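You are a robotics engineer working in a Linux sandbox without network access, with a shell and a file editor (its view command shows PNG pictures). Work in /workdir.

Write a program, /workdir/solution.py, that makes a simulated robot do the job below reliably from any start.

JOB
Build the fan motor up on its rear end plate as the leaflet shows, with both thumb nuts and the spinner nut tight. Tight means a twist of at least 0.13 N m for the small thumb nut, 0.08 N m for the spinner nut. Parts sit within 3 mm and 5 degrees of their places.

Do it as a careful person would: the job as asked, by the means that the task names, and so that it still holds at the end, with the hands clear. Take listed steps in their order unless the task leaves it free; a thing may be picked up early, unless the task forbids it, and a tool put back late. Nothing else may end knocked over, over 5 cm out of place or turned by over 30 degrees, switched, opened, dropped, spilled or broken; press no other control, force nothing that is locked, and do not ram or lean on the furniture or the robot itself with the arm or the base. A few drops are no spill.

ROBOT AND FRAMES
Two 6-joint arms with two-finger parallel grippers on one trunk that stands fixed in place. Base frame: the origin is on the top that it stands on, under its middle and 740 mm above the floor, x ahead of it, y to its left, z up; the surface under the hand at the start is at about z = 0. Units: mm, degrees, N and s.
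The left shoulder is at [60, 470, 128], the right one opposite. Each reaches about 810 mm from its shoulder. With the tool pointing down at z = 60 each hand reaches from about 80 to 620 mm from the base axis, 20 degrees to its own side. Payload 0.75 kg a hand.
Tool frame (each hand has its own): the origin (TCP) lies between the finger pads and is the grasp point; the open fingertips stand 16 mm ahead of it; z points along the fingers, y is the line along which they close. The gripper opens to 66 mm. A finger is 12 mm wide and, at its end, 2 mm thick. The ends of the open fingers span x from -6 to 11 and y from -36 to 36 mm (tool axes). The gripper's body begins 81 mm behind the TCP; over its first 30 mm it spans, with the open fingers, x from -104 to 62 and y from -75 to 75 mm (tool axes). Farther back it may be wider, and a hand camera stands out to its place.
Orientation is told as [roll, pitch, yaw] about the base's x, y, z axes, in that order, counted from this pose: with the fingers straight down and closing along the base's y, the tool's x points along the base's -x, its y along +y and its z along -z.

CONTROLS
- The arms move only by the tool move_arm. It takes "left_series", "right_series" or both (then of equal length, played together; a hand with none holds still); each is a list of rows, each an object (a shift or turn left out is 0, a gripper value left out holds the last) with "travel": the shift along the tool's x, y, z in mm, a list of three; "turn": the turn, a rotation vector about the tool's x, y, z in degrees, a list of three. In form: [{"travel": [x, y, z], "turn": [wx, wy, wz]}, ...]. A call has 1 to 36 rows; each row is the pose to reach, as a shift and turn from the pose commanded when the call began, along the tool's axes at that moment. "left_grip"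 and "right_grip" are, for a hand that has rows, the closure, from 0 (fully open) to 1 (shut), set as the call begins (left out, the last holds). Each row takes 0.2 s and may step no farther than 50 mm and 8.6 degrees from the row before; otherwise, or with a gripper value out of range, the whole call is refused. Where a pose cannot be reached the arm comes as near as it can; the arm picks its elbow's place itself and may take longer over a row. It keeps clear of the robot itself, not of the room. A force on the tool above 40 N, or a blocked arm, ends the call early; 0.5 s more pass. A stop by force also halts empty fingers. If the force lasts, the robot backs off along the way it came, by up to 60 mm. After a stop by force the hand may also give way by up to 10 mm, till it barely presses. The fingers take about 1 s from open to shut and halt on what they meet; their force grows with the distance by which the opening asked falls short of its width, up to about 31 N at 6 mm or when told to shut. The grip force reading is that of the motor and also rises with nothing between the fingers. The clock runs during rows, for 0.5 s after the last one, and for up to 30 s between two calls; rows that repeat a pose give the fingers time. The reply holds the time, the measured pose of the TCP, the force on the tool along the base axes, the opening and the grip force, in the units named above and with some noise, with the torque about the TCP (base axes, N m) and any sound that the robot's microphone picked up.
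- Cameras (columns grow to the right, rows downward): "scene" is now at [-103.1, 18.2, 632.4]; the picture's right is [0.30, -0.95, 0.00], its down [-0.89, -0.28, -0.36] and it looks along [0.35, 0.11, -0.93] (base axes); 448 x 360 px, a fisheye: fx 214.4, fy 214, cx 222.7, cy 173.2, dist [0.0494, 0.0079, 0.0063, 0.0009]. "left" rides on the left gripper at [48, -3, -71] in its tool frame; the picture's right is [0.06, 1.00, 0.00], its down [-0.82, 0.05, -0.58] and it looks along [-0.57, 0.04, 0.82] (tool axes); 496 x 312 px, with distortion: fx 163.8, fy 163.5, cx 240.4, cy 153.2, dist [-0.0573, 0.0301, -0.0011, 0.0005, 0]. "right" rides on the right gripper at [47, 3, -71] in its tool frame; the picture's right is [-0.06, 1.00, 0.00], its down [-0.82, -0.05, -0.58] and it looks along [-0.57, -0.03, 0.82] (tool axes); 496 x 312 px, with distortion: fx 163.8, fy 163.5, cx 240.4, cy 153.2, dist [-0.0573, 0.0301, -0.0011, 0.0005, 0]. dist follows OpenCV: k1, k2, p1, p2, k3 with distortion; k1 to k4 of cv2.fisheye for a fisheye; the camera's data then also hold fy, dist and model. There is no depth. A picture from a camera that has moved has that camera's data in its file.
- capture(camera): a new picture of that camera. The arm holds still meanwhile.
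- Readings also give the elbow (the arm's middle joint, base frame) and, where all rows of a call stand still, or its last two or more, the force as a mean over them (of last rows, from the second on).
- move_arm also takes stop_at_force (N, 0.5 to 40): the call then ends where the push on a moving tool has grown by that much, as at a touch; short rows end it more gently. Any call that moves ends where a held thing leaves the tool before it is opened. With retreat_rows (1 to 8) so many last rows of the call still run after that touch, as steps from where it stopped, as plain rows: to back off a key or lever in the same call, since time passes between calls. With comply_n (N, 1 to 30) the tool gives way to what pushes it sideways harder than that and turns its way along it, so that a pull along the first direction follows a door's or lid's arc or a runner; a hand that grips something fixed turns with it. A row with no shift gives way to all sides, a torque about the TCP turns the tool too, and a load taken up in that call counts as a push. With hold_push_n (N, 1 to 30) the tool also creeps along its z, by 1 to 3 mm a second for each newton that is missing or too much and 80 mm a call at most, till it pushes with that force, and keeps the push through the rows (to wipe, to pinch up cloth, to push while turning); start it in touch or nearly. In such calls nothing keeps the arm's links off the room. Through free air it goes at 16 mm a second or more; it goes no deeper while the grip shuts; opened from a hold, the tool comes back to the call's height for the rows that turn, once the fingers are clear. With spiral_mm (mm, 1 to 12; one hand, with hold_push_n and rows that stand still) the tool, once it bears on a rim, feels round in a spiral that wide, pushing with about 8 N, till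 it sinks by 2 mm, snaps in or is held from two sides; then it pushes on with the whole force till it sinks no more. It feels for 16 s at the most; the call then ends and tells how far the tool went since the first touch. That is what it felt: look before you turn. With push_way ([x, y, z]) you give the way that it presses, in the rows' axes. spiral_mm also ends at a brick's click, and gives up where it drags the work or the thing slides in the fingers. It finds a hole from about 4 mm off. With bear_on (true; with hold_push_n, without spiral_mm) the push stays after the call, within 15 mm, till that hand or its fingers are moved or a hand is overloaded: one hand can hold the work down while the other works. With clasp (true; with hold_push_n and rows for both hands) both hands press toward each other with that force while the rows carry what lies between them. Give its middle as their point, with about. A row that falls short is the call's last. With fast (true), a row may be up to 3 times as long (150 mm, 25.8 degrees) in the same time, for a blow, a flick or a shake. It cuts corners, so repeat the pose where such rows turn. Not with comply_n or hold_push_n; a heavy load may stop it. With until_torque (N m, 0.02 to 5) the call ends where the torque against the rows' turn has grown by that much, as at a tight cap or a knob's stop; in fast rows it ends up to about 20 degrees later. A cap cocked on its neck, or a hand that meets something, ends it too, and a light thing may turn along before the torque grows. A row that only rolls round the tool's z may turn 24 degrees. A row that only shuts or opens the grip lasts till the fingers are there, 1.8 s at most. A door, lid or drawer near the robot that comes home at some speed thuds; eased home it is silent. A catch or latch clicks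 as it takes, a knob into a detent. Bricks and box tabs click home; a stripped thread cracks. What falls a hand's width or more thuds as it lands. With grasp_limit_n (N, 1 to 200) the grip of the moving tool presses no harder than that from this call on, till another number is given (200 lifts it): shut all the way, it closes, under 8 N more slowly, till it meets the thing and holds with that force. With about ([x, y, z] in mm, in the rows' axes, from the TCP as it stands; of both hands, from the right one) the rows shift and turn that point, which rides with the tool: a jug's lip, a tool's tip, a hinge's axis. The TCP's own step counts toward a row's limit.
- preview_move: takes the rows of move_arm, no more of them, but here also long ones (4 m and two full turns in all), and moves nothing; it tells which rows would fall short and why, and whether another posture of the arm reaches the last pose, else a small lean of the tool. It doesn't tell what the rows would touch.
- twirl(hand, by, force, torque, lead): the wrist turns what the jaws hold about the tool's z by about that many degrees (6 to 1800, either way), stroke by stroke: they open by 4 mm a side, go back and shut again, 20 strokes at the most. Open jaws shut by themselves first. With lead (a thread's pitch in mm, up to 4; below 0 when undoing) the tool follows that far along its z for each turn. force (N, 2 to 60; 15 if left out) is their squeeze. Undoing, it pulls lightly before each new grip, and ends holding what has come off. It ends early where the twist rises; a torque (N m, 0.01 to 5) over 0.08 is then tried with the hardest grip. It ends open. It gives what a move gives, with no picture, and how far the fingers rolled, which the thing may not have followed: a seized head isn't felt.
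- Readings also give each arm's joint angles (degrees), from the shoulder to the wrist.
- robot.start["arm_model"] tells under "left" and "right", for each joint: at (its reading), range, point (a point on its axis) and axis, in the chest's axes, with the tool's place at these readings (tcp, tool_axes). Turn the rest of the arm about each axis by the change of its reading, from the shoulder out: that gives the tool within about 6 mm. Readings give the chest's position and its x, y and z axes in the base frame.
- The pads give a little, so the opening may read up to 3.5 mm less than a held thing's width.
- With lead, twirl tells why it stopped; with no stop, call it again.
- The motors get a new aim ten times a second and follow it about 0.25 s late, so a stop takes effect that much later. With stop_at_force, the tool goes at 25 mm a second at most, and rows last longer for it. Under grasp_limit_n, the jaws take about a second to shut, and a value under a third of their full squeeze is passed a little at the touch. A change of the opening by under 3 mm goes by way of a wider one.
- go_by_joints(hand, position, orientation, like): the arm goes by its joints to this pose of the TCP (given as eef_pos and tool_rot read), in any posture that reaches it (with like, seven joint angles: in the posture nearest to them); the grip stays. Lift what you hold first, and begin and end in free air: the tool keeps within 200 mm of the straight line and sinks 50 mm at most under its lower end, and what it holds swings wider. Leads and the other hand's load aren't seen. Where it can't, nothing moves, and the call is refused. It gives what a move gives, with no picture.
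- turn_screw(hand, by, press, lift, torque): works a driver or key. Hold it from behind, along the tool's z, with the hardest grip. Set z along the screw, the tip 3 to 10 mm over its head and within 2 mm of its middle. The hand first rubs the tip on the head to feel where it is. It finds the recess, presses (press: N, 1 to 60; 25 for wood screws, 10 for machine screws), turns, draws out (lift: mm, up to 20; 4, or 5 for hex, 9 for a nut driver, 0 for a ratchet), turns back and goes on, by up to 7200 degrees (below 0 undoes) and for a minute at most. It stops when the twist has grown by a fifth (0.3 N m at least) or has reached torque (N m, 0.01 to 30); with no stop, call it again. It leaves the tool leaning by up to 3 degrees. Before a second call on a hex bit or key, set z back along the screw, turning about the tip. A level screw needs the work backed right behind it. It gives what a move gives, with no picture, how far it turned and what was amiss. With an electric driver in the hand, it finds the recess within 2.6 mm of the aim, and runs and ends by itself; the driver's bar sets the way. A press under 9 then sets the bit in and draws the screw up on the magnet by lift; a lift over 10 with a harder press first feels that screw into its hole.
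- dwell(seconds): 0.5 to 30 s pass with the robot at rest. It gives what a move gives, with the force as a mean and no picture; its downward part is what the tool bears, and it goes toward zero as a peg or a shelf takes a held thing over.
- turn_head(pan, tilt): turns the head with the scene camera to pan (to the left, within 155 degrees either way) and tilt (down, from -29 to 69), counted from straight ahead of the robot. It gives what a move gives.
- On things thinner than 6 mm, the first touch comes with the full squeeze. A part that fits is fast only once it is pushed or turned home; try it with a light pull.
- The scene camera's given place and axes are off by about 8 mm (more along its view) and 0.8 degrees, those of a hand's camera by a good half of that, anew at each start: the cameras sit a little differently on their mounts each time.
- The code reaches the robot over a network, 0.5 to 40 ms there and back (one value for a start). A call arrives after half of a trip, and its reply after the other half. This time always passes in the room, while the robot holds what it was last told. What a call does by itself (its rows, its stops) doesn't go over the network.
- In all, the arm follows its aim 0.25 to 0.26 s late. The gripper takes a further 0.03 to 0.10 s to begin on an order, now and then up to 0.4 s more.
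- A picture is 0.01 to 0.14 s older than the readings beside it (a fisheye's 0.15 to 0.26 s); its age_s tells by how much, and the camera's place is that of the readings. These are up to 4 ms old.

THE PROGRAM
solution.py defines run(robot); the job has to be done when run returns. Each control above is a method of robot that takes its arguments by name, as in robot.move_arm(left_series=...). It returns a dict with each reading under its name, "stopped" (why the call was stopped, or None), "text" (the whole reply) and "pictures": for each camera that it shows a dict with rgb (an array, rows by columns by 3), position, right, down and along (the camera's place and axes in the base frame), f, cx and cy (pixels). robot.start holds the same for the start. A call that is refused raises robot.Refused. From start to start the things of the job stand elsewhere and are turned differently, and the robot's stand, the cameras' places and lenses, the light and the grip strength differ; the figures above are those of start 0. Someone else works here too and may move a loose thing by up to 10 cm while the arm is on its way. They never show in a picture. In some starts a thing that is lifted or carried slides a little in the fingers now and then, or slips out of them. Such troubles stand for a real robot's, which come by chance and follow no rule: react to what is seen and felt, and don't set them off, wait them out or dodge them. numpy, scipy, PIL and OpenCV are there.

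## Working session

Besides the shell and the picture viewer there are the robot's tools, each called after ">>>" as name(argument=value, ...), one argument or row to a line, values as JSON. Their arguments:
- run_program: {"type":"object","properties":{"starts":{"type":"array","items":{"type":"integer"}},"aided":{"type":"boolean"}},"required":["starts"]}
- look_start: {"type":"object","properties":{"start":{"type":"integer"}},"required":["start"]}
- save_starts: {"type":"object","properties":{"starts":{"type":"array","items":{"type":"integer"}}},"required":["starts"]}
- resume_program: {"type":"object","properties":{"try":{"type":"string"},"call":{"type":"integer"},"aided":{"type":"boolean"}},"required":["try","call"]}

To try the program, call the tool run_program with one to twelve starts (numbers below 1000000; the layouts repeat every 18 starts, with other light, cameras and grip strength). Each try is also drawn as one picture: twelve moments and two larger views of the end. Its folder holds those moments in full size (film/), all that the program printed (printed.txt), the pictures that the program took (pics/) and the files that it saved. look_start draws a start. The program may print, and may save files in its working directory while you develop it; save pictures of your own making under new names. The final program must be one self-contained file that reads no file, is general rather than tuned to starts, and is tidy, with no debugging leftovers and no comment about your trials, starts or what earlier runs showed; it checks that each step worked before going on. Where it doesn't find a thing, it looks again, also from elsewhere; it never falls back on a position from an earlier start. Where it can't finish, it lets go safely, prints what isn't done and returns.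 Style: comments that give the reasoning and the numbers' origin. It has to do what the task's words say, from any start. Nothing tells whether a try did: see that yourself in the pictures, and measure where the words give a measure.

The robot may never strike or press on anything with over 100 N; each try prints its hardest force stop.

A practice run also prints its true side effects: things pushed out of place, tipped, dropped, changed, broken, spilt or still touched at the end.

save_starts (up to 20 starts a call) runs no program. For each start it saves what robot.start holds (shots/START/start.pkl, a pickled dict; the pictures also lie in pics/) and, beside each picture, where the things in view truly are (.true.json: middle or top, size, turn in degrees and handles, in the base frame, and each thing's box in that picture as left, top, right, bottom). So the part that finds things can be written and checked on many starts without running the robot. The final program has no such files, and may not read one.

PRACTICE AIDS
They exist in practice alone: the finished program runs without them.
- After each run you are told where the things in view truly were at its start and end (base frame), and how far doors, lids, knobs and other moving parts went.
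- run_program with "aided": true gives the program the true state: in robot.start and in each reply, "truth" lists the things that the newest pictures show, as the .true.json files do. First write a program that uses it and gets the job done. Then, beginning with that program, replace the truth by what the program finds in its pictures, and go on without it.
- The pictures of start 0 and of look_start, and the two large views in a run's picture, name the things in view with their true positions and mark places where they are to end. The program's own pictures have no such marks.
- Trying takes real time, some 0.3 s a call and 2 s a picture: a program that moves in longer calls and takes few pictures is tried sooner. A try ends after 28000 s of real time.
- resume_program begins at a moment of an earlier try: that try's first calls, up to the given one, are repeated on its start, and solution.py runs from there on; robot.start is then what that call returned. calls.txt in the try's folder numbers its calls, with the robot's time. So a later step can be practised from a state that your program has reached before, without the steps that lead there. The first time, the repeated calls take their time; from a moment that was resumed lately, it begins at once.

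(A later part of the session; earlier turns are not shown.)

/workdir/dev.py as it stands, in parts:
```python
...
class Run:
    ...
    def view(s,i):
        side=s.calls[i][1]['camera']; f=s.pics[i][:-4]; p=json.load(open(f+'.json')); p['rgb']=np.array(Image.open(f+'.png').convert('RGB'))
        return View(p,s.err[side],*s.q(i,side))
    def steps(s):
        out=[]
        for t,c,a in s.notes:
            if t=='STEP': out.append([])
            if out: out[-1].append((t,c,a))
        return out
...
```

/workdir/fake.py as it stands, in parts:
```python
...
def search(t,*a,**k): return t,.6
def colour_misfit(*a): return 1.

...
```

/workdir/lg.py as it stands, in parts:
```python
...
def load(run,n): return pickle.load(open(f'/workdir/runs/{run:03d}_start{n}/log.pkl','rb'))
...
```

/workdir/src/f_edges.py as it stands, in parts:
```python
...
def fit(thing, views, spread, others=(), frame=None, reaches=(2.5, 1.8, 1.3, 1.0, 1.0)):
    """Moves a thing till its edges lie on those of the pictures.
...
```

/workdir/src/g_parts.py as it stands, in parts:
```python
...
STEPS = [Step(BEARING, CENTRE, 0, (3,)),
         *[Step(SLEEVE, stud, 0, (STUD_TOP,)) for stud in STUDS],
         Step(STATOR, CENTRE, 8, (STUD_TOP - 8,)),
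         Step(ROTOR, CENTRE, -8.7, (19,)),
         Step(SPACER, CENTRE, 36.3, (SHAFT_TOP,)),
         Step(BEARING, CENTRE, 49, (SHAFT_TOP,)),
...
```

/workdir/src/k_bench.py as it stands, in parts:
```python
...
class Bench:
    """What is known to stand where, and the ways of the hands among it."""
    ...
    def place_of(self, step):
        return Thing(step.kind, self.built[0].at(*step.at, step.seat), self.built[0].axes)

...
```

```bash
cd /workdir && cat src/l_job.py src/n_run.py
```

```text
# ------------------------------------------------------------------ handling

# The left hand's round over the table (x, y, z of the tips, yaw, pitch, roll); the right hand's is its mirror
# image. The tilts and turns let the pictures tell the errors of the single joints apart.
ROUND = [(260, 440, 200, 0, 0, 0), (380, 420, 190, 0, 8, 0), (380, 280, 175, 0, 0, 10), (380, 140, 190, 0, 5, -10),
         (360, 20, 175, 0, 0, 0), (270, 20, 190, 0, 10, 0), (270, 160, 175, 0, 15, 0), (270, 300, 190, 0, -12, 0),
         (150, 250, 175, 0, 10, 0), (150, 130, 190, 0, 0, 12), (160, 20, 175, 0, 8, 0),
         (170, 60, 175, -60, 0, 0), (290, 30, 175, -90, 0, 0), (330, 150, 180, -100, 10, 0), (340, 290, 190, -90, 0, -12),
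         (300, 410, 175, -120, 0, 0), (200, 240, 175, -170, 0, 0),
         (180, 130, 180, 80, 0, 0), (310, 70, 175, 70, 0, 0), (330, 230, 180, 90, 10, 0), (300, 370, 175, 90, 0, 12)]
LOOKOUTS = [(side, (x, sign * y, z), about_z(sign * yaw) @ tool_axes(0, pitch, sign * roll))
            for side, sign in SIGN.items() for x, y, z, yaw, pitch, roll in ROUND if side == "left" or y < 400]

OFF_AXIS = 2.5      # from a nut to the fingertips' middle along the hand's x, so that it lies near the wrist's axis


class Handling:
    """Finds the parts, picks them up and sets them down."""

    def __init__(self, robot):
        self.arms = {side: Arm(robot, side) for side in SIGN}
        self.left, self.right = self.arms.values()
        self.out = {self.left, self.right}      # the arms that are not parked
        self.bench = Bench()
        self.views = {}                         # the newest view from each lookout
        self.unsure = None                      # a place where the hands may have upset something
        self.origin = None                      # the part picked up last, as it stood, and the hand's axes there

    # Ways

    def travel(self, arm, tip, axes, **options):
        """Goes up, across and down, with the other arm out of the way."""
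        if arm not in self.out:
            for other in list(self.out):
                self.park(other)
            self.out.add(arm)
        height = self.bench.carry_height(arm)
        start, end = np.r_[arm.tip[:2], max(height, arm.tip[2])], np.r_[tip[:2], max(height, tip[2])]
        points = [arm.tip + 25 * UP, start, start] if arm.tip[2] < height - 25 else [start]
        poses = [(point, arm.axes) for point in points]
        if np.linalg.norm(turn_between(arm.axes, axes)) > 35 or np.linalg.norm(end - start) > 170:
            poses += [(mid_table(start), arm.axes), (mid_table(end), axes)]
        poses += [(end, axes)] + [(np.array(tip, float), axes)] * bool(tip[2] < height)
        arm.go(*[(point, arm.leaned(point, turned)) for point, turned in poses], rest=2, **options)

    def park(self, arm):
        self.travel(arm, np.array([250.0, 420 * SIGN[arm.side], 230]), tool_axes(0))
        self.out.discard(arm)

    # Looking

    def look_from(self, numbers):
        for number in sorted(numbers):
            side, tip, axes = LOOKOUTS[number]
            # A picture serves wherever the hand has got to.
            with suppress(Trouble):
                self.travel(self.arms[side], np.array(tip, float), axes, opening=FULL_OPENING, step=42)
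            self.views[number] = self.arms[side].look()
            note("survey", number, quiet=True)  #dev
        return [self.views[number] for number in numbers]

    def first_survey(self):
        """Calibrates the arms on a round of pictures, and finds the rear end plate and the parts in them."""
        bench = self.bench
        for arm in self.arms.values():
            arm.draw_in()
        self.park(self.right)
        for _ in range(2):
            views = self.look_from(range(len(LOOKOUTS)))
            calibration = Calibration(views, {side: arm.errors for side, arm in self.arms.items()})
            found = find(Patch(views, *TABLE), [FIXTURE] + bench.wanted, {}, [], [])
            if any(thing.kind is FIXTURE and merit > 0.4 for thing, merit in found.items()):
                break
        else:
            raise Trouble("the rear end plate is not to be seen")
        calibration.add_landmarks([thing for thing, merit in found.items() if merit > 0.45 and thing.kind is not PLATE])
        for arm in self.arms.values():
            arm.read(arm.reply)
        for thing, merit in found.items():
            lean = 2 * (thing.kind is PLATE)
            thing = fit(thing, nearest_views(views, thing, 8), [5, 5, 4, lean, lean, 2], reaches=(4, 3, 2, 1.5, 1, 1))[0]
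            if thing.kind is FIXTURE:
                bench.built.append(thing)
            else:
                bench.loose[levelled(thing)] = merit
        bench.note_tall(calibration.points)
        bench.note_clutter(Patch(views, *TABLE))
        note("errors", {side: arm.errors.values for side, arm in self.arms.items()}, quiet=True)  #dev
        note("found", bench.loose)  #dev
        # Close views from three sides give the plate's pose in the posture that the arm will work in.
        views, above = [], bench.built[0].at(z=115)
        self.travel(self.left, above, tool_axes(45))
        for yaw in (45, WORK_YAW, -135):
            self.left.go((above, tool_axes(yaw)), rest=2)
            views.append(self.left.look())
        note("fixture", bench.built[0])  #dev
        bench.built[0], share = fit(bench.built[0], views, [2, 2, 1, 0, 0, 1], list(bench.loose))
        note("fixture", bench.built[0], share)  #dev
        if share < 0.3:
            raise Trouble("the rear end plate could not be measured")

    def survey(self, place=None):
        """Looks again for the loose parts round a place, or all over the table."""
        bench, numbers, corners = self.bench, list(self.views), TABLE
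        if place is not None:
            spot = np.r_[place[:2], 10][None]
            numbers = sorted((number for number in numbers if self.views[number].shows(spot)[0]),
                             key=lambda number: np.linalg.norm(self.views[number].position - spot))[:9]
            # Things are moved by up to 100 mm.
            corners = place[:2] + np.array([[-130], [130]])
        patch = Patch(self.look_from(numbers), *corners)
        # What the new views would not show well stays as it is known.
        known = {thing: merit for thing, merit in bench.loose.items()
                 if (abs(thing.position[:2] - corners.mean(0)) > np.ptp(corners, axis=0) / 2 - 30).any()
                 or len(nearest_views(patch.views, thing, 3)) < 3}
        found = find(patch, bench.wanted, known, bench.built, bench.doubted)
        bench.loose = {levelled(thing): merit for thing, merit in found.items()}
        bench.note_clutter(patch)
        note("found", place, bench.loose)  #dev

    def seek(self, things):
        """Looks for parts that are not where they were seen: nearby, or anywhere if the sightings were faint."""
        merit = max([self.bench.loose.pop(thing) for thing in things])
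        self.survey(things[0].position if merit > 0.45 else None)

    def watch(self, arm):
        """Takes a picture, and makes sure that the parts in it are still where they were."""
        view = arm.look()
        gone = self.bench.missing(view)
        note("watch", gone, quiet=not gone)  #dev
        if gone:
            self.bench.doubted += gone
            self.seek(gone)
            self.bench.faint += gone
            raise Trouble(f"a {gone[0].kind.name} was not where it had been")
        return view

    def part(self, kind):
        """A loose part of a kind: of those that were seen well the nearest to the motor, as it may get in the way."""
        for _ in range(2):
            parts = [thing for thing in self.bench.loose if thing.kind is kind]
            if parts:
                return max(parts, key=lambda thing: (min(self.bench.loose[thing], 0.5),
                                                     -np.linalg.norm(thing.position - self.bench.built[0].position)))
            self.survey()
        raise Trouble(f"no {kind.name} is to be seen")

    # Picking up and setting down

    def best_grasp(self, thing, more=()):
        """The best way for either hand to take a part, even if more things were to stand about."""
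        if thing.kind.square:
            yaws = thing.yaw() + np.arange(0, 360, 90)
        elif thing.kind is WASHER and thing.position[2] > 5:
            # It is too thin to be gripped above its rail, so the fingers go down on either side of that.
            yaws = across_rail(list(self.views.values()), thing) + np.array([90, -90])
        else:
            yaws = np.arange(0, 360, 15)
        obstacles = np.vstack([self.bench.obstacles(thing)] + [other.cloud() for other in more])
        grasps = list(self.bench.grasps(self.left, thing, yaws, [0], obstacles))
        if not any(grasp.merit > 5 for grasp in grasps):
            grasps += self.bench.grasps(self.left, thing, yaws, [-24, -12, 12, 24, 32], obstacles)
            # The right hand helps if it can pass the part on, or else to bring it nearer.
            if (any(out_of_reach(spot) < 0 for spot in self.bench.spots(thing, "right")[:1])
                    or not any(grasp.room > 3 for grasp in grasps)):
                grasps += self.bench.grasps(self.right, thing, yaws, [-24, -12, 0, 12, 24], obstacles)
        return max(grasps, key=lambda grasp: grasp.merit + 3 * min(grasp.room - 1.5, 0), default=None)

    def pick(self, thing, grasp):
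        if grasp is None or grasp.room < -3:
            raise Trouble(f"the fingers have no room at the {thing.kind.name}")
        arm, axes, kind = grasp.arm, grasp.axes, thing.kind
        note("pick", thing, arm.side, "yaw %.0f lean %.0f room %.1f merit %.1f open %.0f" % (np.degrees(np.arctan2(-axes[0, 1], axes[1, 1])), np.degrees(np.arccos(min(1, -axes[2, 2]))), grasp.room, grasp.merit, grasp.opening))  #dev
        self.travel(arm, np.r_[thing.position[:2], self.bench.carry_height(arm)], axes, opening=FULL_OPENING)
        self.watch(arm)
        above = thing.at(z=kind.height + 22)
        arm.go((above, arm.leaned(above, axes)), opening=min(FULL_OPENING, kind.width + 36), rest=2)
        view, others = self.watch(arm), self.bench.things(thing)
        seen, score = search(thing, [view], 8, others=others)
        lean = 1.5 * (thing.tilt() > 1)
        seen, share = fit(seen, [view], [2, 2, 0.3, lean, lean, 3 * kind.square], others)
        note("seen", seen, seen.position - thing.position, score, share, colour_misfit(seen, [view]))  #dev
        if score < 0.38 or share < 0.35:
            self.bench.doubted.append(thing)
            self.seek([thing])
            raise Trouble(f"the {kind.name} did not show from near")
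        self.bench.tried.append((thing, axes))
        self.unsure = thing.position
        axes = seen.axes @ thing.axes.T @ axes
        tip = seen.at(z=kind.grip) + OFF_AXIS * axes[:, 0] * (kind in (NUT, SPINNER) and grasp.direct)
        # A plate that lies on other parts is gripped higher, so that they stay behind.
        tip[2] = max(tip[2] + (kind is PLATE and tip[2] > 4), 1.0 + 6 * abs(axes[2, 0]))
        above = tip + (kind.height - kind.grip + 4) * UP
        arm.go((above, arm.leaned(above, axes)), opening=grasp.opening)
        arm.settle(tip + min(kind.height - kind.grip + 3, 15) * UP, axes, 1.0)
        arm.go((tip + UP, axes), step=5)
        if kind is WASHER and seen.position[2] < 5:
            arm.sink(-4, 3)
            arm.relax()
        elif abs(arm.tip - tip).max() > 0.8:
            arm.settle(tip, axes, 0.7, tries=3, rise=5)
        arm.rest(1, opening=0)
        note("shut", arm.tip - tip, arm.opening, arm.reply[arm.side + "_grip_force"])  #dev
        del self.bench.loose[thing]
        # The pads give, so the opening reads up to 3.5 mm less than the width.
        if not -3.5 < arm.opening - kind.width < 2:
            arm.rest(3, opening=grasp.opening)
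            raise Trouble(f"the fingers did not close on the {kind.name} as they should")
        # Closing, the fingers centre it between them.
        arm.held, self.origin = seen.within(arm.tip, arm.axes), (seen, axes)
        arm.held.position[1] = 0
        arm.gripped = arm.held
        arm.go((arm.tip + 22 * UP, arm.leaned(arm.tip + 22 * UP, axes)), step=7, rest=2)
        self.examine(arm)
        self.unsure = None

    def check_grip(self, arm):
        if arm.opening < 2:
            name, self.unsure, arm.held = arm.held.kind.name, arm.carried().position, None
            raise Trouble(f"the {name} has slipped out of the fingers")

    def examine(self, arm):
        """Measures how the part sits in the fingers, and returns the picture."""
        self.check_grip(arm)
        view, gripped, kind, fits = arm.look(), arm.gripped, arm.held.kind, []
        # It is most likely as it was seen last, or as it was gripped. But it may have slid, and a long part swung.
        guesses = [(arm.held, 0)]
        for slide in [0, *np.arange(4, kind.height - kind.grip, 2)]:
            for swing in (0, -2.5, 2.5, -5, 5) if kind is ROTOR else (0,):
                slid = Thing(kind, gripped.at(z=-slide), gripped.axes)
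                guesses.append((slid.out_of(np.zeros(3), turn([0, swing, 0])), 0.08 * (slide > 0) + 0.01 * abs(swing)))
        for guess, doubt in guesses:
            guess = guess.out_of(arm.tip, arm.axes)
            spread = [0.6, 0.5, 0.75 if doubt else 0.15, 0.5, 0.7, 2 * kind.square]
            seen = fit(guess, [view], spread, frame=arm.axes)[0]
            # From the camera's side a slide down looks much like a shift across, which is the less likely.
            across = (seen.position - guess.position) @ arm.axes[:, 0]
            fits.append((rim_score(seen, view) - 0.02 * across**2 - doubt, seen))
        merit, seen = max(fits, key=lambda each: each[0])
        note("held", arm.held, seen.within(arm.tip, arm.axes).position - arm.held.position, merit, arm.opening, seen.within(arm.tip, arm.axes))  #dev
        arm.held = seen.within(arm.tip, arm.axes)
        return view

    def lower(self, arm, height):
        """Lowers the held part's foot to a height, or till it bears on something. Returns the height that it got to."""
        # A washer is so thin that a harder push would turn it in the fingers.
        arm.sink(height + arm.tip[2] - arm.carried().position[2], 3 if arm.held.kind is WASHER else 4.5)
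        self.check_grip(arm)
        return arm.carried().position[2]

    def free_spot(self, arm):
        """Where the held part can stand, and the left hand take it well: the part there and the hand's axes, or None."""
        bench, held = self.bench, arm.held
        kind, obstacles, best = held.kind, bench.obstacles(), (-np.inf, None, None)
        for spot in bench.spots(Thing(kind, arm.carried().position), arm.side)[:150]:
            for yaw in range(0, 360, 30):
                thing = Thing(kind, (*spot, min(kind.feet)), about_z(yaw))
                axes = thing.axes @ held.axes.T
                room = bench.room_at(arm, thing, axes, min(FULL_OPENING, kind.width + 12), obstacles)
                if room is not None:
                    best = max(best, (min(room, 12) - abs(arm.joints(thing.position, axes)[5]) / 120, thing, axes),
                               key=lambda option: option[0])
            if best[0] > 8:
                break
        return best[1:] if best[0] >= 0 else None

    def set_down(self, arm):
        """Stands the held part on a free spot or, if there is none, where it came from."""
        bench, kind = self.bench, arm.held.kind
        thing, axes = self.free_spot(arm) or self.origin
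        note("set down", thing)  #dev
        self.travel(arm, *arm.pose_for(thing.at(z=18), axes))
        self.examine(arm)
        axes = thing.axes @ arm.held.axes.T
        for _ in range(3):
            arm.settle(*arm.pose_for(thing.at(z=5), axes), 1.5)
            self.lower(arm, thing.position[2] - 12)
            arm.relax()
            # The rotor stands on the end of its shaft, and topples if it leans by 5 degrees.
            if arm.carried().tilt() < 1.5:
                break
        down = arm.carried()
        note("down", down)  #dev
        self.release(arm)
        above = np.r_[arm.tip[:2], kind.height + 15]
        arm.go((above, arm.leaned(above, axes)), step=12)
        thing = Thing(kind, (*down.position[:2], thing.position[2]), about_z(down.yaw()))
        bench.loose[thing] = 1.0
        return thing

    def release(self, arm, gap=11):
        arm.rest(3, opening=min(FULL_OPENING, arm.held.kind.width + gap))
        arm.held = None

    def shift(self, thing):
        """Moves a part to a free spot."""
        grasp = self.best_grasp(thing)
        self.pick(thing, grasp)
        return self.set_down(grasp.arm)

    def recover(self):
        """After a trouble: puts down what is still held, and looks again where things may have moved.

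        Tells whether it put something down."""
        holding = [arm for arm in self.arms.values() if arm.held is not None]
        for arm in holding:
            arm.rest(3)     # fingers that have lost their part take a second to shut
            self.check_grip(arm)
            self.set_down(arm)
        if self.unsure is not None:
            self.survey(self.unsure)
            self.unsure = None
        return bool(holding)


def run(robot):
    robot = Logged(robot)  #dev
    job = Assembly(robot)
    try:
        job.build()
    except (Trouble, robot.Refused) as trouble:
        print(f"Stopped, as {trouble}. Not done:", ", ".join(step.kind.name for step in STEPS if step not in job.done))
        note("GAVE UP", str(trouble))  #dev
    except Exception: note("CRASH", traceback.format_exc()); print(traceback.format_exc()[-600:])  #dev
    try:
        job.leave()
    except (Trouble, robot.Refused) as trouble:
        print(f"The hands could not be taken clear, as {trouble}.")
    finally: note("END", len(job.done)); robot.close()  #dev
```

```bash
cd /workdir && cat lg.py; cat > t50.py <<'E'
from lg import *
import glob,re,collections
S=collections.defaultdict(list); P=collections.defaultdict(list)
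for d in sorted(glob.glob('runs/0[23]*_start*')):
    run,n=map(int,re.findall(r'\d+',d))
    if run<26: continue
    try: L=load(run,n)
    except Exception: continue
    i=-1
    for t,c,a in L['notes']:
        if t=='STEP': i+=1
        if t=='inspect': S[(i,a[0])].append((round(a[3],2),round(a[4],2),round(float(a[5]),1),run,n,c))
        if t=='seen': P[a[0][1]].append((round(a[2],2),round(a[3],2),run,n))
for k,v in sorted(S.items()):
    v.sort(); print(k,len(v),'med',v[len(v)//2][:3],v[:4])
for k,v in P.items():
    v.sort(); print(k,len(v),v[len(v)//2][:2],v[:4])
E
python t50.py
```

```text
import pickle, numpy as np
np.set_printoptions(precision=2,suppress=True,linewidth=220)
def load(run,n): return pickle.load(open(f'/workdir/runs/{run:03d}_start{n}/log.pkl','rb'))
SHORT={"motor bearing":'bearing',"stud sleeve":'sleeve',"wound stator":'stator',"motor rotor":'rotor',"shaft spacer":'spacer',"front end plate":'plate',"fibre washer":'washer',"small thumb nut":'nut',"drive collar":'collar',"fan impeller":'impeller',"spinner nut":'spinner'}
def truths(L,i):
    return [t for t in (L['calls'][i][2].get('truth') or []) if t['name'] in SHORT]
def fixture(L):
    f=[a for t,c,a in L['notes'] if t=='fixture'][-1][0][2]; return np.round(f/10)*10
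def near(L,i,r=45):
    f=fixture(L)
    return ' '.join('%s(%.0f,%.0f,%.0f%s)'%(SHORT[t['name']],*(np.array(t['centre'])-f),' t%.0f'%t['tilt'] if t.get('tilt',0)>1.5 else '') for t in sorted(truths(L,i),key=lambda t:t['centre'][2]) if np.linalg.norm((np.array(t['centre'])-f)[:2])<r and t['centre'][2]>15)
(0, 'bearing') 42 med (np.float64(0.77), np.float64(0.59), 1.4) [(np.float64(0.67), np.float64(0.43), 1.5, 28, 4, 158), (np.float64(0.68), np.float64(0.42), 0.3, 31, 45, 164), (np.float64(0.68), np.float64(0.46), 0.8, 27, 2, 170), (np.float64(0.69), np.float64(0.46), 1.6, 26, 2, 119)]
(1, 'sleeve') 42 med (np.float64(0.61), np.float64(0.79), 0.8) [(np.float64(0.52), np.float64(0.46), 1.1, 31, 50, 288), (np.float64(0.52), np.float64(0.74), 0.5, 31, 39, 164), (np.float64(0.53), np.float64(0.62), 0.6, 30, 0, 243), (np.float64(0.54), np.float64(0.34), 1.6, 27, 5, 176)]
(2, 'sleeve') 42 med (np.float64(0.52), np.float64(0.5), 0.9) [(np.float64(0.45), np.float64(0.34), 0.6, 30, 17, 256), (np.float64(0.45), np.float64(0.34), 0.7, 29, 5, 237), (np.float64(0.45), np.float64(0.46), 0.6, 31, 6, 323), (np.float64(0.47), np.float64(0.38), 0.8, 28, 2, 269)]
(3, 'stator') 42 med (np.float64(0.56), np.float64(0.58), 0.9) [(np.float64(0.46), np.float64(0.47), 0.4, 31, 50, 415), (np.float64(0.47), np.float64(0.46), 1.0, 31, 45, 336), (np.float64(0.48), np.float64(0.45), 1.5, 26, 2, 330), (np.float64(0.5), np.float64(0.48), 1.5, 29, 2, 359)]
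(4, 'rotor') 40 med (np.float64(0.64), np.float64(0.44), 0.5) [(np.float64(0.54), np.float64(0.53), 0.3, 31, 39, 297), (np.float64(0.57), np.float64(0.47), 1.0, 27, 5, 346), (np.float64(0.57), np.float64(0.52), 0.5, 26, 0, 398), (np.float64(0.57), np.float64(0.53), 0.4, 28, 3, 367)]
(5, 'red spacer') 40 med (np.float64(0.73), np.float64(0.63), 1.4) [(np.float64(0.56), np.float64(0.73), 1.2, 30, 0, 474), (np.float64(0.57), np.float64(0.57), 0.8, 31, 39, 346), (np.float64(0.6), np.float64(0.6), 0.9, 27, 0, 440), (np.float64(0.6), np.float64(0.6), 0.9, 28, 3, 415)]
(6, 'bearing') 40 med (np.float64(0.8), np.float64(0.7), 1.4) [(np.float64(0.72), np.float64(0.62), 0.5, 29, 2, 480), (np.float64(0.72), np.float64(0.67), 0.4, 28, 4, 414), (np.float64(0.72), np.float64(0.76), 1.0, 31, 39, 388), (np.float64(0.73), np.float64(0.62), 0.7, 27, 2, 526)]
(7, 'sleeve') 40 med (np.float64(0.58), np.float64(0.62), 0.7) [(np.float64(0.43), np.float64(0.29), 0.5, 28, 3, 493), (np.float64(0.43), np.float64(0.5), 0.5, 29, 3, 420), (np.float64(0.46), np.float64(0.54), 0.4, 27, 3, 440), (np.float64(0.49), np.float64(0.52), 0.9, 31, 37, 491)]
(8, 'sleeve') 40 med (np.float64(0.63), np.float64(0.7), 1.2) [(np.float64(0.53), np.float64(0.47), 0.3, 31, 50, 618), (np.float64(0.54), np.float64(0.67), 0.7, 28, 2, 566), (np.float64(0.55), np.float64(0.63), 0.7, 27, 2, 623), (np.float64(0.56), np.float64(0.59), 0.5, 28, 4, 480)]
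(9, 'front end plate') 41 med (np.float64(0.69), np.float64(0.82), 1.3) [(np.float64(0.54), np.float64(0.54), 1.6, 31, 6, 757), (np.float64(0.55), np.float64(0.54), 1.6, 31, 6, 754), (np.float64(0.63), np.float64(0.8), 1.7, 28, 4, 557), (np.float64(0.64), np.float64(0.72), 1.1, 27, 5, 573)]
(10, 'washer') 34 med (np.float64(0.72), np.float64(0.76), 1.9) [(np.float64(0.63), np.float64(0.7), 1.3, 28, 4, 588), (np.float64(0.65), np.float64(0.78), 2.1, 31, 6, 803), (np.float64(0.65), np.float64(0.8), 1.4, 26, 2, 652), (np.float64(0.67), np.float64(0.8), 1.4, 30, 2, 673)]
(11, 'washer') 34 med (np.float64(0.56), np.float64(0.5), 1.5) [(np.float64(0.43), np.float64(0.3), 2.4, 28, 4, 623), (np.float64(0.49), np.float64(0.47), 1.7, 31, 50, 757), (np.float64(0.5), np.float64(0.44), 1.3, 31, 37, 684), (np.float64(0.51), np.float64(0.42), 1.4, 31, 45, 750)]
(12, 'thumb nut') 38 med (np.float64(0.7), np.float64(0.79), 3.2) [(np.float64(0.55), np.float64(0.63), 2.4, 30, 0, 911), (np.float64(0.56), np.float64(0.68), 2.5, 31, 50, 963), (np.float64(0.56), np.float64(0.69), 2.3, 31, 39, 749), (np.float64(0.58), np.float64(0.67), 2.4, 30, 10, 796)]
(13, 'thumb nut') 34 med (np.float64(0.62), np.float64(0.72), 2.2) [(np.float64(0.56), np.float64(0.69), 2.1, 31, 39, 913), (np.float64(0.57), np.float64(0.54), 3.0, 30, 2, 1079), (np.float64(0.57), np.float64(0.55), 3.4, 26, 2, 1112), (np.float64(0.57), np.float64(0.69), 2.4, 29, 3, 917)]
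(14, 'blue collar') 39 med (np.float64(0.77), np.float64(0.81), 1.0) [(np.float64(0.68), np.float64(0.78), 0.6, 31, 39, 955), (np.float64(0.7), np.float64(0.72), 0.6, 26, 0, 1159), (np.float64(0.71), np.float64(0.74), 0.7, 30, 0, 1114), (np.float64(0.71), np.float64(0.78), 0.6, 29, 3, 953)]
(15, 'impeller') 38 med (np.float64(0.6), np.float64(0.7), 2.7) [(np.float64(0.51), np.float64(0.72), 2.7, 27, 5, 703), (np.float64(0.52), np.float64(0.56), 2.8, 29, 5, 1370), (np.float64(0.53), np.float64(0.62), 2.8, 31, 45, 1243), (np.float64(0.54), np.float64(0.48), 3.1, 31, 50, 1255)]
(16, 'spinner nut') 35 med (np.float64(0.58), np.float64(0.63), 5.0) [(np.float64(0.27), np.float64(0.24), 2.7, 27, 10, 885), (np.float64(0.31), np.float64(0.36), 2.2, 27, 12, 860), (np.float64(0.52), np.float64(0.57), 5.2, 28, 3, 1429), (np.float64(0.53), np.float64(0.64), 5.3, 28, 2, 1502)]
front end plate 75 (np.float64(0.77), np.float64(0.74)) [(np.float64(0.62), np.float64(0.62), 28, 4), (np.float64(0.65), np.float64(0.68), 28, 2), (np.float64(0.67), np.float64(0.67), 29, 2), (np.float64(0.67), np.float64(0.68), 27, 2)]
bearing 83 (np.float64(0.8), np.float64(0.84)) [(np.float64(0.59), np.float64(0.69), 31, 39), (np.float64(0.62), np.float64(0.71), 30, 0), (np.float64(0.64), np.float64(0.68), 28, 3), (np.float64(0.65), np.float64(0.66), 29, 3)]
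sleeve 185 (np.float64(0.68), np.float64(0.78)) [(np.float64(0.4), np.float64(0.64), 28, 2), (np.float64(0.42), np.float64(0.73), 30, 2), (np.float64(0.44), np.float64(0.65), 28, 4), (np.float64(0.45), np.float64(0.58), 27, 12)]
thumb nut 104 (np.float64(0.65), np.float64(0.71)) [(np.float64(0.37), np.float64(0.62), 29, 5), (np.float64(0.4), np.float64(0.54), 29, 5), (np.float64(0.43), np.float64(0.62), 28, 3), (np.float64(0.44), np.float64(0.59), 28, 13)]
stator 54 (np.float64(0.53), np.float64(0.48)) [(np.float64(0.44), np.float64(0.45), 30, 10), (np.float64(0.45), np.float64(0.47), 27, 10), (np.float64(0.46), np.float64(0.46), 29, 3), (np.float64(0.47), np.float64(0.42), 31, 39)]
rotor 62 (np.float64(0.6), np.float64(0.46)) [(np.float64(0.42), np.float64(0.37), 29, 11), (np.float64(0.48), np.float64(0.43), 26, 0), (np.float64(0.48), np.float64(0.51), 30, 0), (np.float64(0.5), np.float64(0.44), 27, 0)]
red spacer 48 (np.float64(0.65), np.float64(0.69)) [(np.float64(0.57), np.float64(0.73), 31, 37), (np.float64(0.58), np.float64(0.79), 28, 4), (np.float64(0.59), np.float64(0.91), 30, 15), (np.float64(0.6), np.float64(0.79), 26, 2)]
washer 70 (np.float64(0.6), np.float64(0.81)) [(np.float64(0.5), np.float64(0.56), 30, 0), (np.float64(0.51), np.float64(0.54), 30, 10), (np.float64(0.52), np.float64(0.64), 31, 39), (np.float64(0.52), np.float64(0.65), 30, 0)]
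blue collar 53 (np.float64(0.67), np.float64(0.88)) [(np.float64(0.59), np.float64(0.8), 28, 13), (np.float64(0.61), np.float64(0.79), 31, 6), (np.float64(0.61), np.float64(0.82), 28, 2), (np.float64(0.62), np.float64(0.79), 29, 6)]
impeller 73 (np.float64(0.62), np.float64(0.47)) [(np.float64(0.46), np.float64(0.61), 28, 13), (np.float64(0.47), np.float64(0.58), 29, 2), (np.float64(0.48), np.float64(0.58), 28, 2), (np.float64(0.48), np.float64(0.6), 26, 2)]
spinner nut 62 (np.float64(0.65), np.float64(0.72)) [(np.float64(0.47), np.float64(0.56), 26, 7), (np.float64(0.47), np.float64(0.56), 30, 7), (np.float64(0.51), np.float64(0.45), 29, 6), (np.float64(0.52), np.float64(0.58), 31, 50)]
```

```bash
cd /workdir && cat src/f_edges.py src/c_view.py; cat dev.py
```

```text
# -------------------------------------------------------------- edge fitting

def edge_pixels(view, points, tangents):
    """Where edge points show in a view, and the picture direction across each edge."""
    pixels = view.project(points)
    along = view.project(points + 0.1 * tangents) - pixels
    along /= np.linalg.norm(along, axis=1, keepdims=True) + 1e-9
    return pixels, along[:, ::-1] * [-1, 1]


def edge_strength(view, pixels, normals):
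    """Contrast across the given directions, less that along them, in grey levels per pixel."""
    xx, xy, yy = np.moveaxis(sample(view.tensor(), pixels), -1, 0)
    nx, ny = normals[..., 0], normals[..., 1]
    return np.sqrt(np.maximum((xx - yy) * (nx * nx - ny * ny) + 4 * xy * nx * ny, 0))


def nearest_edges(view, pixels, normals, reach):
    """For each point the signed distance to the best edge within reach, and that edge's strength."""
    steps = np.arange(-np.ceil(reach) - 1, np.ceil(reach) + 1.1)
    # The tensor is read at whole pixels along one axis, since interpolation would flatten the peaks.
    major = np.argmax(abs(normals), axis=1)
    index = np.arange(len(pixels))
    slope = normals[index, major]
    offsets = ((np.round(pixels[index, major]) - pixels[index, major])[:, None] + steps) / slope[:, None]
    profile = edge_strength(view, pixels[:, None] + offsets[..., None] * normals[:, None], normals[:, None])
    before, middle, after = profile[:, :-2], profile[:, 1:-1], profile[:, 2:]
    peak = (middle >= before) & (middle > after)
    shift = 0.5 * (before - after) / np.minimum(before - 2 * middle + after, -1e-6)
    distance = offsets[:, 1:-1] + np.clip(shift, -0.5, 0.5) / slope[:, None]
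    merit = np.where(peak & (abs(distance) <= reach), np.sqrt(middle) * np.exp(-(distance / reach)**2), 0)
    best = merit.argmax(1)
    return distance[index, best], np.where(merit[index, best] > 0, middle[index, best], 0)


def fit(thing, views, spread, others=(), frame=None, reaches=(2.5, 1.8, 1.3, 1.0, 1.0)):
    """Moves a thing till its edges lie on those of the pictures.

    spread tells how far it may shift (mm) and turn (degrees) along the axes of the frame.
    Returns the moved thing and the share of its edge points that found an edge."""
    frame = np.eye(3) if frame is None else frame
    spread, change, moved, share = np.maximum(spread, 1e-3), np.zeros(6), thing, 0.0
    for reach in reaches:
        rows, distances, strengths = [np.zeros((0, 6))], [[]], [[]]
        for view in views:
            points, tangents = moved.edges(view, others)
            if len(points):
                pixels, normals = edge_pixels(view, points, tangents)
                distance, strength = nearest_edges(view, pixels, normals, reach)
                slope = ((view.project(points + 0.01 * frame.T[:, None]) - pixels) * normals).sum(2).T / 0.01
                rows.append(np.c_[slope, np.radians(np.cross((points - moved.position) @ frame, slope))])
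                distances.append(distance)
                strengths.append(strength)
        rows, distance, strength = np.vstack(rows), np.concatenate(distances), np.concatenate(strengths)
        step = np.zeros(6)
        for _ in range(4):
            # Half a pixel of error for each point, as neighbours share theirs; faint edges count less.
            weight = strength**2 / (strength**2 + 36) / (1 + ((distance - rows @ step) / (0.4 * reach))**2) / 0.25
            step = np.linalg.solve(rows.T @ (rows * weight[:, None]) + np.diag(spread**-2),
                                   rows.T @ (weight * distance) - change / spread**2)
        change += step
        moved = Thing(thing.kind, thing.position + frame @ change[:3], turn(frame @ change[3:]) @ thing.axes)
        share = ((strength > 2.5) & (abs(distance - rows @ step) < 0.7)).sum() / max(len(distance), 12)
    return moved, share


def search(thing, views, radius, turns=((0, 0, 0),), others=(), heights=(0,)):
    """Tries the thing at level shifts up to the radius, at the given turns about its own axes and heights.

    Returns the best and its score (0 to 1)."""
    pixel = min(np.linalg.norm(view.position - thing.position) / view.matrix[0, 0] for view in views)
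    steps = np.arange(-np.ceil(radius / pixel), np.ceil(radius / pixel) + 1) * pixel
    shifts = np.array([(x, y, z) for x in steps for y in steps for z in heights if np.hypot(x, y) <= radius])
    best = (thing, 0.0)
    for vector in turns:
        turned = Thing(thing.kind, thing.position, thing.axes @ turn(vector))
        total, count = np.zeros(len(shifts)), 0
        for view in views:
            points, tangents = (each[::max(1, len(each) // 120)] for each in turned.edges(view, others))
            if len(points):
                normals = edge_pixels(view, points, tangents)[1]
                strength = edge_strength(view, view.project(points + shifts[:, None]), normals)
                total += (strength / (strength + 6)).sum(1)
                count += len(points)
        score = total.max() / max(count, 12)
        if score > best[1]:
            best = (Thing(thing.kind, thing.position + shifts[total.argmax()], turned.axes), score)
    return best


def rim_score(thing, view):
    """How well a thing's level edges show (0 to 1). They tell its height, the better the nearer they are."""
    points, tangents = thing.edges(view)
    level = abs(tangents @ thing.axes[:, 2]) < 0.5
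    if level.sum() < 6:
        return 0.0
    strength = edge_strength(view, *edge_pixels(view, points[level], tangents[level]))
    return np.average(strength / (strength + 6), weights=np.linalg.norm(points[level] - view.position, axis=1)**-2)


# ------------------------------------------------------------------ pictures

# The two edges of a finger that bound it in its hand's picture, each from the tip to 35 mm above it,
# counted from the middle of the fingertip's pad.
NEAR_EDGE = np.array([[4.95, 0.8, 0.0], [11.7, 17.06, -35.1]])
FAR_EDGE = np.array([[-5.0, 0.0, 0.0], [-17.85, 3.6, -35.1]])


def finger_outline(side, opening):
    """Points round one finger, in the tool frame, as its hand's camera sees it."""
    bulge = np.linspace(NEAR_EDGE[1] + [2, 60, 0], NEAR_EDGE[1] + [0.5, -1, 0], 8)
    near = np.linspace(NEAR_EDGE.mean(0), NEAR_EDGE[0], 4)
    far = np.linspace(FAR_EDGE[0], FAR_EDGE[0] + 2.3 * (FAR_EDGE[1] - FAR_EDGE[0]), 12)
    return (np.vstack([bulge, near, NEAR_EDGE[0] * [1, 0, 1], far]) + [0, opening / 2, 0]) * [1, side, 1] + TIP


class View:
    """A picture of a hand camera, with the joint readings and the opening at that moment."""

    def __init__(self, picture, errors, q, opening):
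        self.picture, self.rgb = picture, picture["rgb"]
        self.matrix = np.array([[picture["f"], 0, picture["cx"]], [0, picture["fy"], picture["cy"]], [0, 0, 1.0]])
        self.dist = np.array(picture["dist"], float)
        self.side, self.q, self.opening = errors.side, q, opening
        self._free = self._table = self._tensor = None
        self.place(errors)

    def place(self, errors):
        self.position, self.axes = errors.camera(self.q)
        self.tool_position, self.tool_axes = errors.tool(self.q)
        self._free = None

    def pixels(self, local):
        """Pixels of points in the camera's frame; those far out of view come to lie off the picture."""
        depth = np.maximum(local[..., 2], 1e-3)
        x, y = np.clip(local[..., 0] / depth, -2, 2), np.clip(local[..., 1] / depth, -2, 2)
        k1, k2, p1, p2 = self.dist[:4]
        r = x * x + y * y
        gain = 1 + k1 * r + k2 * r * r
        u = x * gain + 2 * p1 * x * y + p2 * (r + 2 * x * x)
        v = y * gain + 2 * p2 * x * y + p1 * (r + 2 * y * y)
        return np.stack([u * self.matrix[0, 0] + self.matrix[0, 2], v * self.matrix[1, 1] + self.matrix[1, 2]], -1)

    def project(self, points):
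        return self.pixels((points - self.position) @ self.axes)

    def local_rays(self, pixels):
        flat = cv2.undistortPoints(np.float64(pixels).reshape(-1, 1, 2), self.matrix, self.dist).reshape(-1, 2)
        rays = np.c_[flat, np.ones(len(flat))]
        return rays / np.linalg.norm(rays, axis=1, keepdims=True)

    def on_level(self, pixels, height):
        rays = self.local_rays(pixels) @ self.axes.T
        return self.position + rays * ((height - self.position[2]) / rays[:, 2])[:, None]

    def free(self):
        """Mask of the picture's part that the fingers leave free."""
        if self._free is None:
            mask = np.full(self.rgb.shape[:2], 255, np.uint8)
            for side in (-1, 1):
                outline = self.project(self.tool_position + finger_outline(side, self.opening) @ self.tool_axes.T)
                corner = [mask.shape[1] * (side + 1) / 2, mask.shape[0]]
                cv2.fillPoly(mask, [np.int32(np.round(np.vstack([outline, corner])))], 0)
            self._free = cv2.erode(mask, np.ones((5, 5), np.uint8), borderValue=0)
        return self._free

    def shows(self, points):
        ahead = (points - self.position) @ self.axes[:, 2] > 10
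        return ahead & (sample(self.free(), self.project(points), cv2.INTER_NEAREST) > 0)

    def table_colour(self):
        """The table's colour in this picture, which tells the light and the camera's cast."""
        if self._table is None:
            spots = np.array([(x, y, 0.0) for x in range(40, 460, 10) for y in range(-280, 540, 10)])
            order = np.argsort(np.linalg.norm(spots - self.position, axis=1) + 1e4 * ~self.shows(spots))
            self._table = np.median(sample(self.rgb, self.project(spots[order[:500]])), axis=0)
        return self._table

    def tensor(self):
        """Colour gradient products (xx, xy, yy): an edge shows in them whichever side is brighter."""
        if self._tensor is None:
            image = cv2.GaussianBlur(np.float32(self.rgb), (0, 0), 0.6)
            gx = cv2.Scharr(image, -1, 1, 0, scale=1 / 32)
            gy = cv2.Scharr(image, -1, 0, 1, scale=1 / 32)
            self._tensor = np.dstack([(gx * gx).mean(2), (gx * gy).mean(2), (gy * gy).mean(2)])
        return self._tensor


def sample(image, pixels, how=cv2.INTER_LINEAR):
    """The image at an array of pixels (last axis: column, row); zero off the picture."""
    flat = np.float32(pixels).reshape(-1, 2)
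    padded = np.zeros((len(flat) // 1024 + 1, 1024, 2), np.float32)
    padded.reshape(-1, 2)[:len(flat)] = flat
    values = cv2.remap(image, padded, None, how).reshape(-1, *image.shape[2:])
    return values[:len(flat)].reshape(*pixels.shape[:-1], *image.shape[2:])
import glob,pickle,json,sys,time
for _f in sorted(glob.glob('/workdir/src/*.py')): exec(compile(open(_f).read(),_f,'exec'))
from tools import truth,start,plot,sheet
np.set_printoptions(precision=2,suppress=True,linewidth=200)
def oldviews(files,errors):
    V=[]
    for f in files:
        for l in pickle.load(open(f,'rb')):
            s=l.get('side','left')
            if l['pic'] and s!='scene':
                r=l['r']; o=r[s+'_tool_rot']; v=View(l['pic'],errors[s],inverse(s,np.array(r[s+'_eef_pos']),tool_axes(o[2],o[1],o[0])),r[s+'_grip_width']); v.tag=l['tag']; V.append(v)
    return V
def level(v,centre,z,half,res=0.25):
    g=np.arange(-half,half,res); P=np.stack(np.broadcast_arrays(centre[0]-g[:,None],centre[1]-g[None,:],z),-1)
    return sample(v.rgb,v.project(P),cv2.INTER_CUBIC)
def draw(v,pts,k=5,box=None,gamma=.75):
    uv=v.project(pts) if pts.shape[-1]==3 else pts
    if box is None:
        c=(uv.min(0)+uv.max(0))/2; h=max((uv.max(0)-uv.min(0)).max()/2+8,15); box=(c[0]-h,c[1]-h,2*h,2*h); k=k/(2*h) if k>20 else k
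    M=np.array([[k,0,-box[0]*k],[0,k,-box[1]*k]],float)
    im=cv2.warpAffine((255*(v.rgb/255.)**gamma).astype(np.uint8),M,(int(round(box[2]*k)),int(round(box[3]*k))),flags=cv2.INTER_CUBIC)
    for p in (uv-box[:2])*k: cv2.circle(im,tuple(int(x) for x in np.round(p*8)),7,(0,255,0),-1,cv2.LINE_AA,3)
    return im
def newlog(path,errors=None):
    if errors is None:
        E=pickle.load(open('/workdir/exp/err1.pkl','rb')); errors={s:Errors(s,E[s]) for s in E}
    out=[]
    for e in pickle.load(open(path,'rb')):
        if len(e)==5: v=View(e[1],errors[e[2]],e[3],e[4]); v.tag=e[0]; v.fit=None; out.append(v)
        elif e[0]=='fit': out[-1].fit=e[1]
    return out
def crop(v,p,h,size=400,pts=None):
    c=v.project(np.array([p],float))[0]; d=np.linalg.norm(v.position-p); r=h*164/d*1.15
    return cv2.resize(draw(v,np.zeros((0,2)) if pts is None else pts,size/(2*r),(c[0]-r,c[1]-r,2*r,2*r)),(size,size))
STARTS=[0,1,2,4,6,9,10,12,13,14,16,17]
COUNT={k:{BEARING:2,SLEEVE:4,WASHER:2,NUT:2}.get(k,1) for k in KINDS}
def survey(n):
    E,pts=pickle.load(open(f'/workdir/exp/cal{n}.pkl','rb')); err={s:Errors(s,E[s]) for s in E}
    return newlog(f'/workdir/runs/017_start{n}/log.pkl',err),err,pts
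KIND={"motor bearing":BEARING,"stud sleeve":SLEEVE,"wound stator":STATOR,"motor rotor":ROTOR,"shaft spacer":SPACER,"front end plate":PLATE,"fibre washer":WASHER,"small thumb nut":NUT,"drive collar":COLLAR,"fan impeller":IMPELLER,"spinner nut":SPINNER}
EXTRA={0:[('spinner',197,-98)],4:[('sleeve',341,278)],6:[('nut',159,-141)],9:[('washer',458,283),('washer',421,282)],10:[('sleeve',288,350),('washer',381,343),('washer',347,333)],12:[('bearing',96,210),('bearing',74,162),('sleeve',512,305),('spacer',169,288)],13:[('sleeve',168,-87),('spacer',89,233),('nut',137,34)],17:[('washer',371,300),('nut',109,41)],1:[('spinner',113,-5)]}
def parts(n): return [(KIND[t['name']],*t['centre'][:2]) for t in truth(n) if t['name'] in KIND]+[(globals()[k.upper()],x,y) for k,x,y in EXTRA.get(n,[])]
from lg import load,truths,near,SHORT
from PIL import Image
BY={k.name:k for k in KINDS}
def th(p): return Thing(BY[p[1]],p[2],p[3])
class Run:
    def __init__(s,run,n):
        s.L=load(run,n); s.dir=f'/workdir/runs/{run:03d}_start{n}'; s.notes=s.L['notes']; s.calls=s.L['calls']; s.n=n
        s.pics=dict(zip([i for i,c in enumerate(s.calls) if c[0]=='capture'],sorted([f for f in glob.glob(s.dir+'/pics/*.png') if '/000_' not in f],key=lambda f:int(f.split('/')[-1].split('_')[0]))))
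        s.err={k:Errors(k,v) for k,v in [a for t,c,a in s.notes if t=='errors'][0][0]}
        s.fix=th([a for t,c,a in s.notes if t=='fixture'][-1][0]); s.true=np.array([min((260,310),key=lambda x:abs(x-s.fix.position[0])),round((s.fix.position[1]-30)/50)*50+30,30.])
    def q(s,i,side='left'):
        r=s.calls[i][2]
        while side+'_eef_pos' not in r: i-=1; r=s.calls[i][2]
        o=r[side+'_tool_rot']; return inverse(side,np.array(r[side+'_eef_pos']),tool_axes(o[2],o[1],o[0])),r[side+'_grip_width']
    def tip(s,i,side='left'):
        p,a=s.err[side].tool(s.q(i,side)[0]); return p+a@TIP,a
    def view(s,i):
        side=s.calls[i][1]['camera']; f=s.pics[i][:-4]; p=json.load(open(f+'.json')); p['rgb']=np.array(Image.open(f+'.png').convert('RGB'))
        return View(p,s.err[side],*s.q(i,side))
    def steps(s):
        out=[]
        for t,c,a in s.notes:
            if t=='STEP': out.append([])
            if out: out[-1].append((t,c,a))
        return out
def label(im,text): cv2.putText(im,text,(4,16),0,.5,(255,255,0),1,cv2.LINE_AA); return im
```

```bash
cd /workdir && cat > t51.py <<'E'
from dev import *
import re,collections
N=collections.defaultdict(list)
for d in sorted(glob.glob('runs/0[23]*_start*')):
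    run,n=map(int,re.findall(r'\d+',d))
    if run<28: continue
    try: R=Run(run,n)
    except Exception as e: continue
    st=R.steps(); b=Bench(); b.built=[R.fix]
    last=None
    for i,s in enumerate(st):
        ins=[(c,a) for t,c,a in s if t=='inspect']
        step=STEPS[i]; place=b.place_of(step)
        if last is not None:
            v=last
            sc=search(place,[v],2.5,others=b.built,heights=np.arange(0,step.thread+1))
            seen,share=fit(sc[0],[v],[1,1,.5,1,1,1],b.built)
            N[i].append((round(float(sc[1]),2),round(float(share),2),round(float(colour_misfit(seen,[v])),1),run,n))
        if not ins: break
        try: last=R.view(ins[-1][0])
        except Exception: break
        b.built.append(place)
for i,v in sorted(N.items()):
    v.sort(); print(i,STEPS[i].kind.name,len(v),'med',v[len(v)//2][:3],v[-4:])
E
timeout 550 python t51.py
```

```text
1 sleeve 30 med (0.26, 0.32, 1.0) [(0.29, 0.38, 1.9, 28, 13), (0.29, 0.44, 1.0, 30, 15), (0.3, 0.27, 2.1, 29, 12), (0.31, 0.31, 2.0, 30, 17)]
2 sleeve 30 med (0.41, 0.5, 1.0) [(0.46, 0.45, 0.8, 28, 4), (0.46, 0.54, 2.0, 28, 1), (0.47, 0.56, 0.6, 30, 8), (0.47, 0.6, 0.8, 28, 3)]
3 stator 30 med (0.33, 0.24, 5.3) [(0.35, 0.29, 5.5, 30, 0), (0.36, 0.24, 5.6, 29, 2), (0.36, 0.26, 5.6, 29, 6), (0.36, 0.35, 5.3, 30, 8)]
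4 rotor 30 med (0.31, 0.3, 3.0) [(0.33, 0.32, 1.6, 29, 11), (0.33, 0.32, 2.0, 30, 0), (0.33, 0.35, 2.1, 31, 50), (0.33, 0.36, 1.9, 30, 10)]
5 red spacer 29 med (0.44, 0.43, 3.7) [(0.49, 0.37, 3.7, 29, 12), (0.49, 0.39, 3.5, 31, 17), (0.5, 0.42, 3.7, 31, 49), (0.52, 0.34, 3.7, 29, 2)]
6 bearing 29 med (0.6, 0.33, 3.5) [(0.63, 0.3, 3.6, 31, 17), (0.64, 0.29, 3.1, 30, 2), (0.65, 0.3, 3.8, 28, 13), (0.65, 0.36, 3.9, 28, 17)]
7 sleeve 29 med (0.43, 0.46, 0.6) [(0.5, 0.5, 1.9, 28, 13), (0.5, 0.59, 1.9, 30, 17), (0.53, 0.73, 2.3, 31, 49), (0.54, 0.57, 0.1, 29, 3)]
8 sleeve 29 med (0.51, 0.53, 6.5) [(0.54, 0.5, 3.4, 29, 6), (0.54, 0.5, 5.1, 29, 5), (0.54, 0.6, 1.8, 29, 17), (0.55, 0.44, 3.8, 31, 37)]
9 front end plate 29 med (0.4, 0.24, 7.7) [(0.42, 0.4, 10.0, 29, 17), (0.43, 0.36, 9.2, 29, 11), (0.45, 0.33, 9.2, 30, 2), (0.47, 0.4, 9.8, 29, 12)]
10 washer 29 med (0.47, 0.27, 2.5) [(0.53, 0.36, 2.6, 29, 2), (0.53, 0.49, 3.9, 30, 0), (0.54, 0.29, 2.6, 28, 2), (0.55, 0.59, 3.8, 29, 3)]
11 washer 29 med (0.44, 0.4, 2.0) [(0.5, 0.33, 3.9, 31, 6), (0.5, 0.35, 3.7, 31, 17), (0.5, 0.42, 3.8, 28, 3), (0.54, 0.32, 4.2, 31, 40)]
12 thumb nut 29 med (0.46, 0.2, 3.0) [(0.52, 0.35, 2.8, 31, 17), (0.53, 0.32, 4.5, 29, 11), (0.54, 0.37, 3.0, 30, 17), (0.61, 0.36, 3.0, 28, 13)]
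13 thumb nut 28 med (0.5, 0.37, 3.8) [(0.56, 0.39, 4.2, 28, 4), (0.59, 0.41, 4.7, 28, 3), (0.6, 0.49, 4.9, 28, 1), (0.69, 0.53, 5.1, 28, 2)]
14 blue collar 28 med (0.2, 0.14, 3.9) [(0.24, 0.28, 3.9, 31, 45), (0.24, 0.29, 4.1, 29, 17), (0.25, 0.22, 4.2, 30, 2), (0.29, 0.27, 4.3, 28, 4)]
15 impeller 28 med (0.25, 0.2, 2.8) [(0.28, 0.29, 2.8, 30, 0), (0.3, 0.2, 3.0, 31, 50), (0.3, 0.21, 2.9, 29, 12), (0.31, 0.2, 2.8, 31, 37)]
16 spinner nut 28 med (0.34, 0.37, 3.6) [(0.37, 0.38, 3.8, 31, 37), (0.38, 0.24, 3.8, 30, 17), (0.39, 0.28, 3.6, 28, 17), (0.46, 0.24, 3.7, 30, 2)]
```

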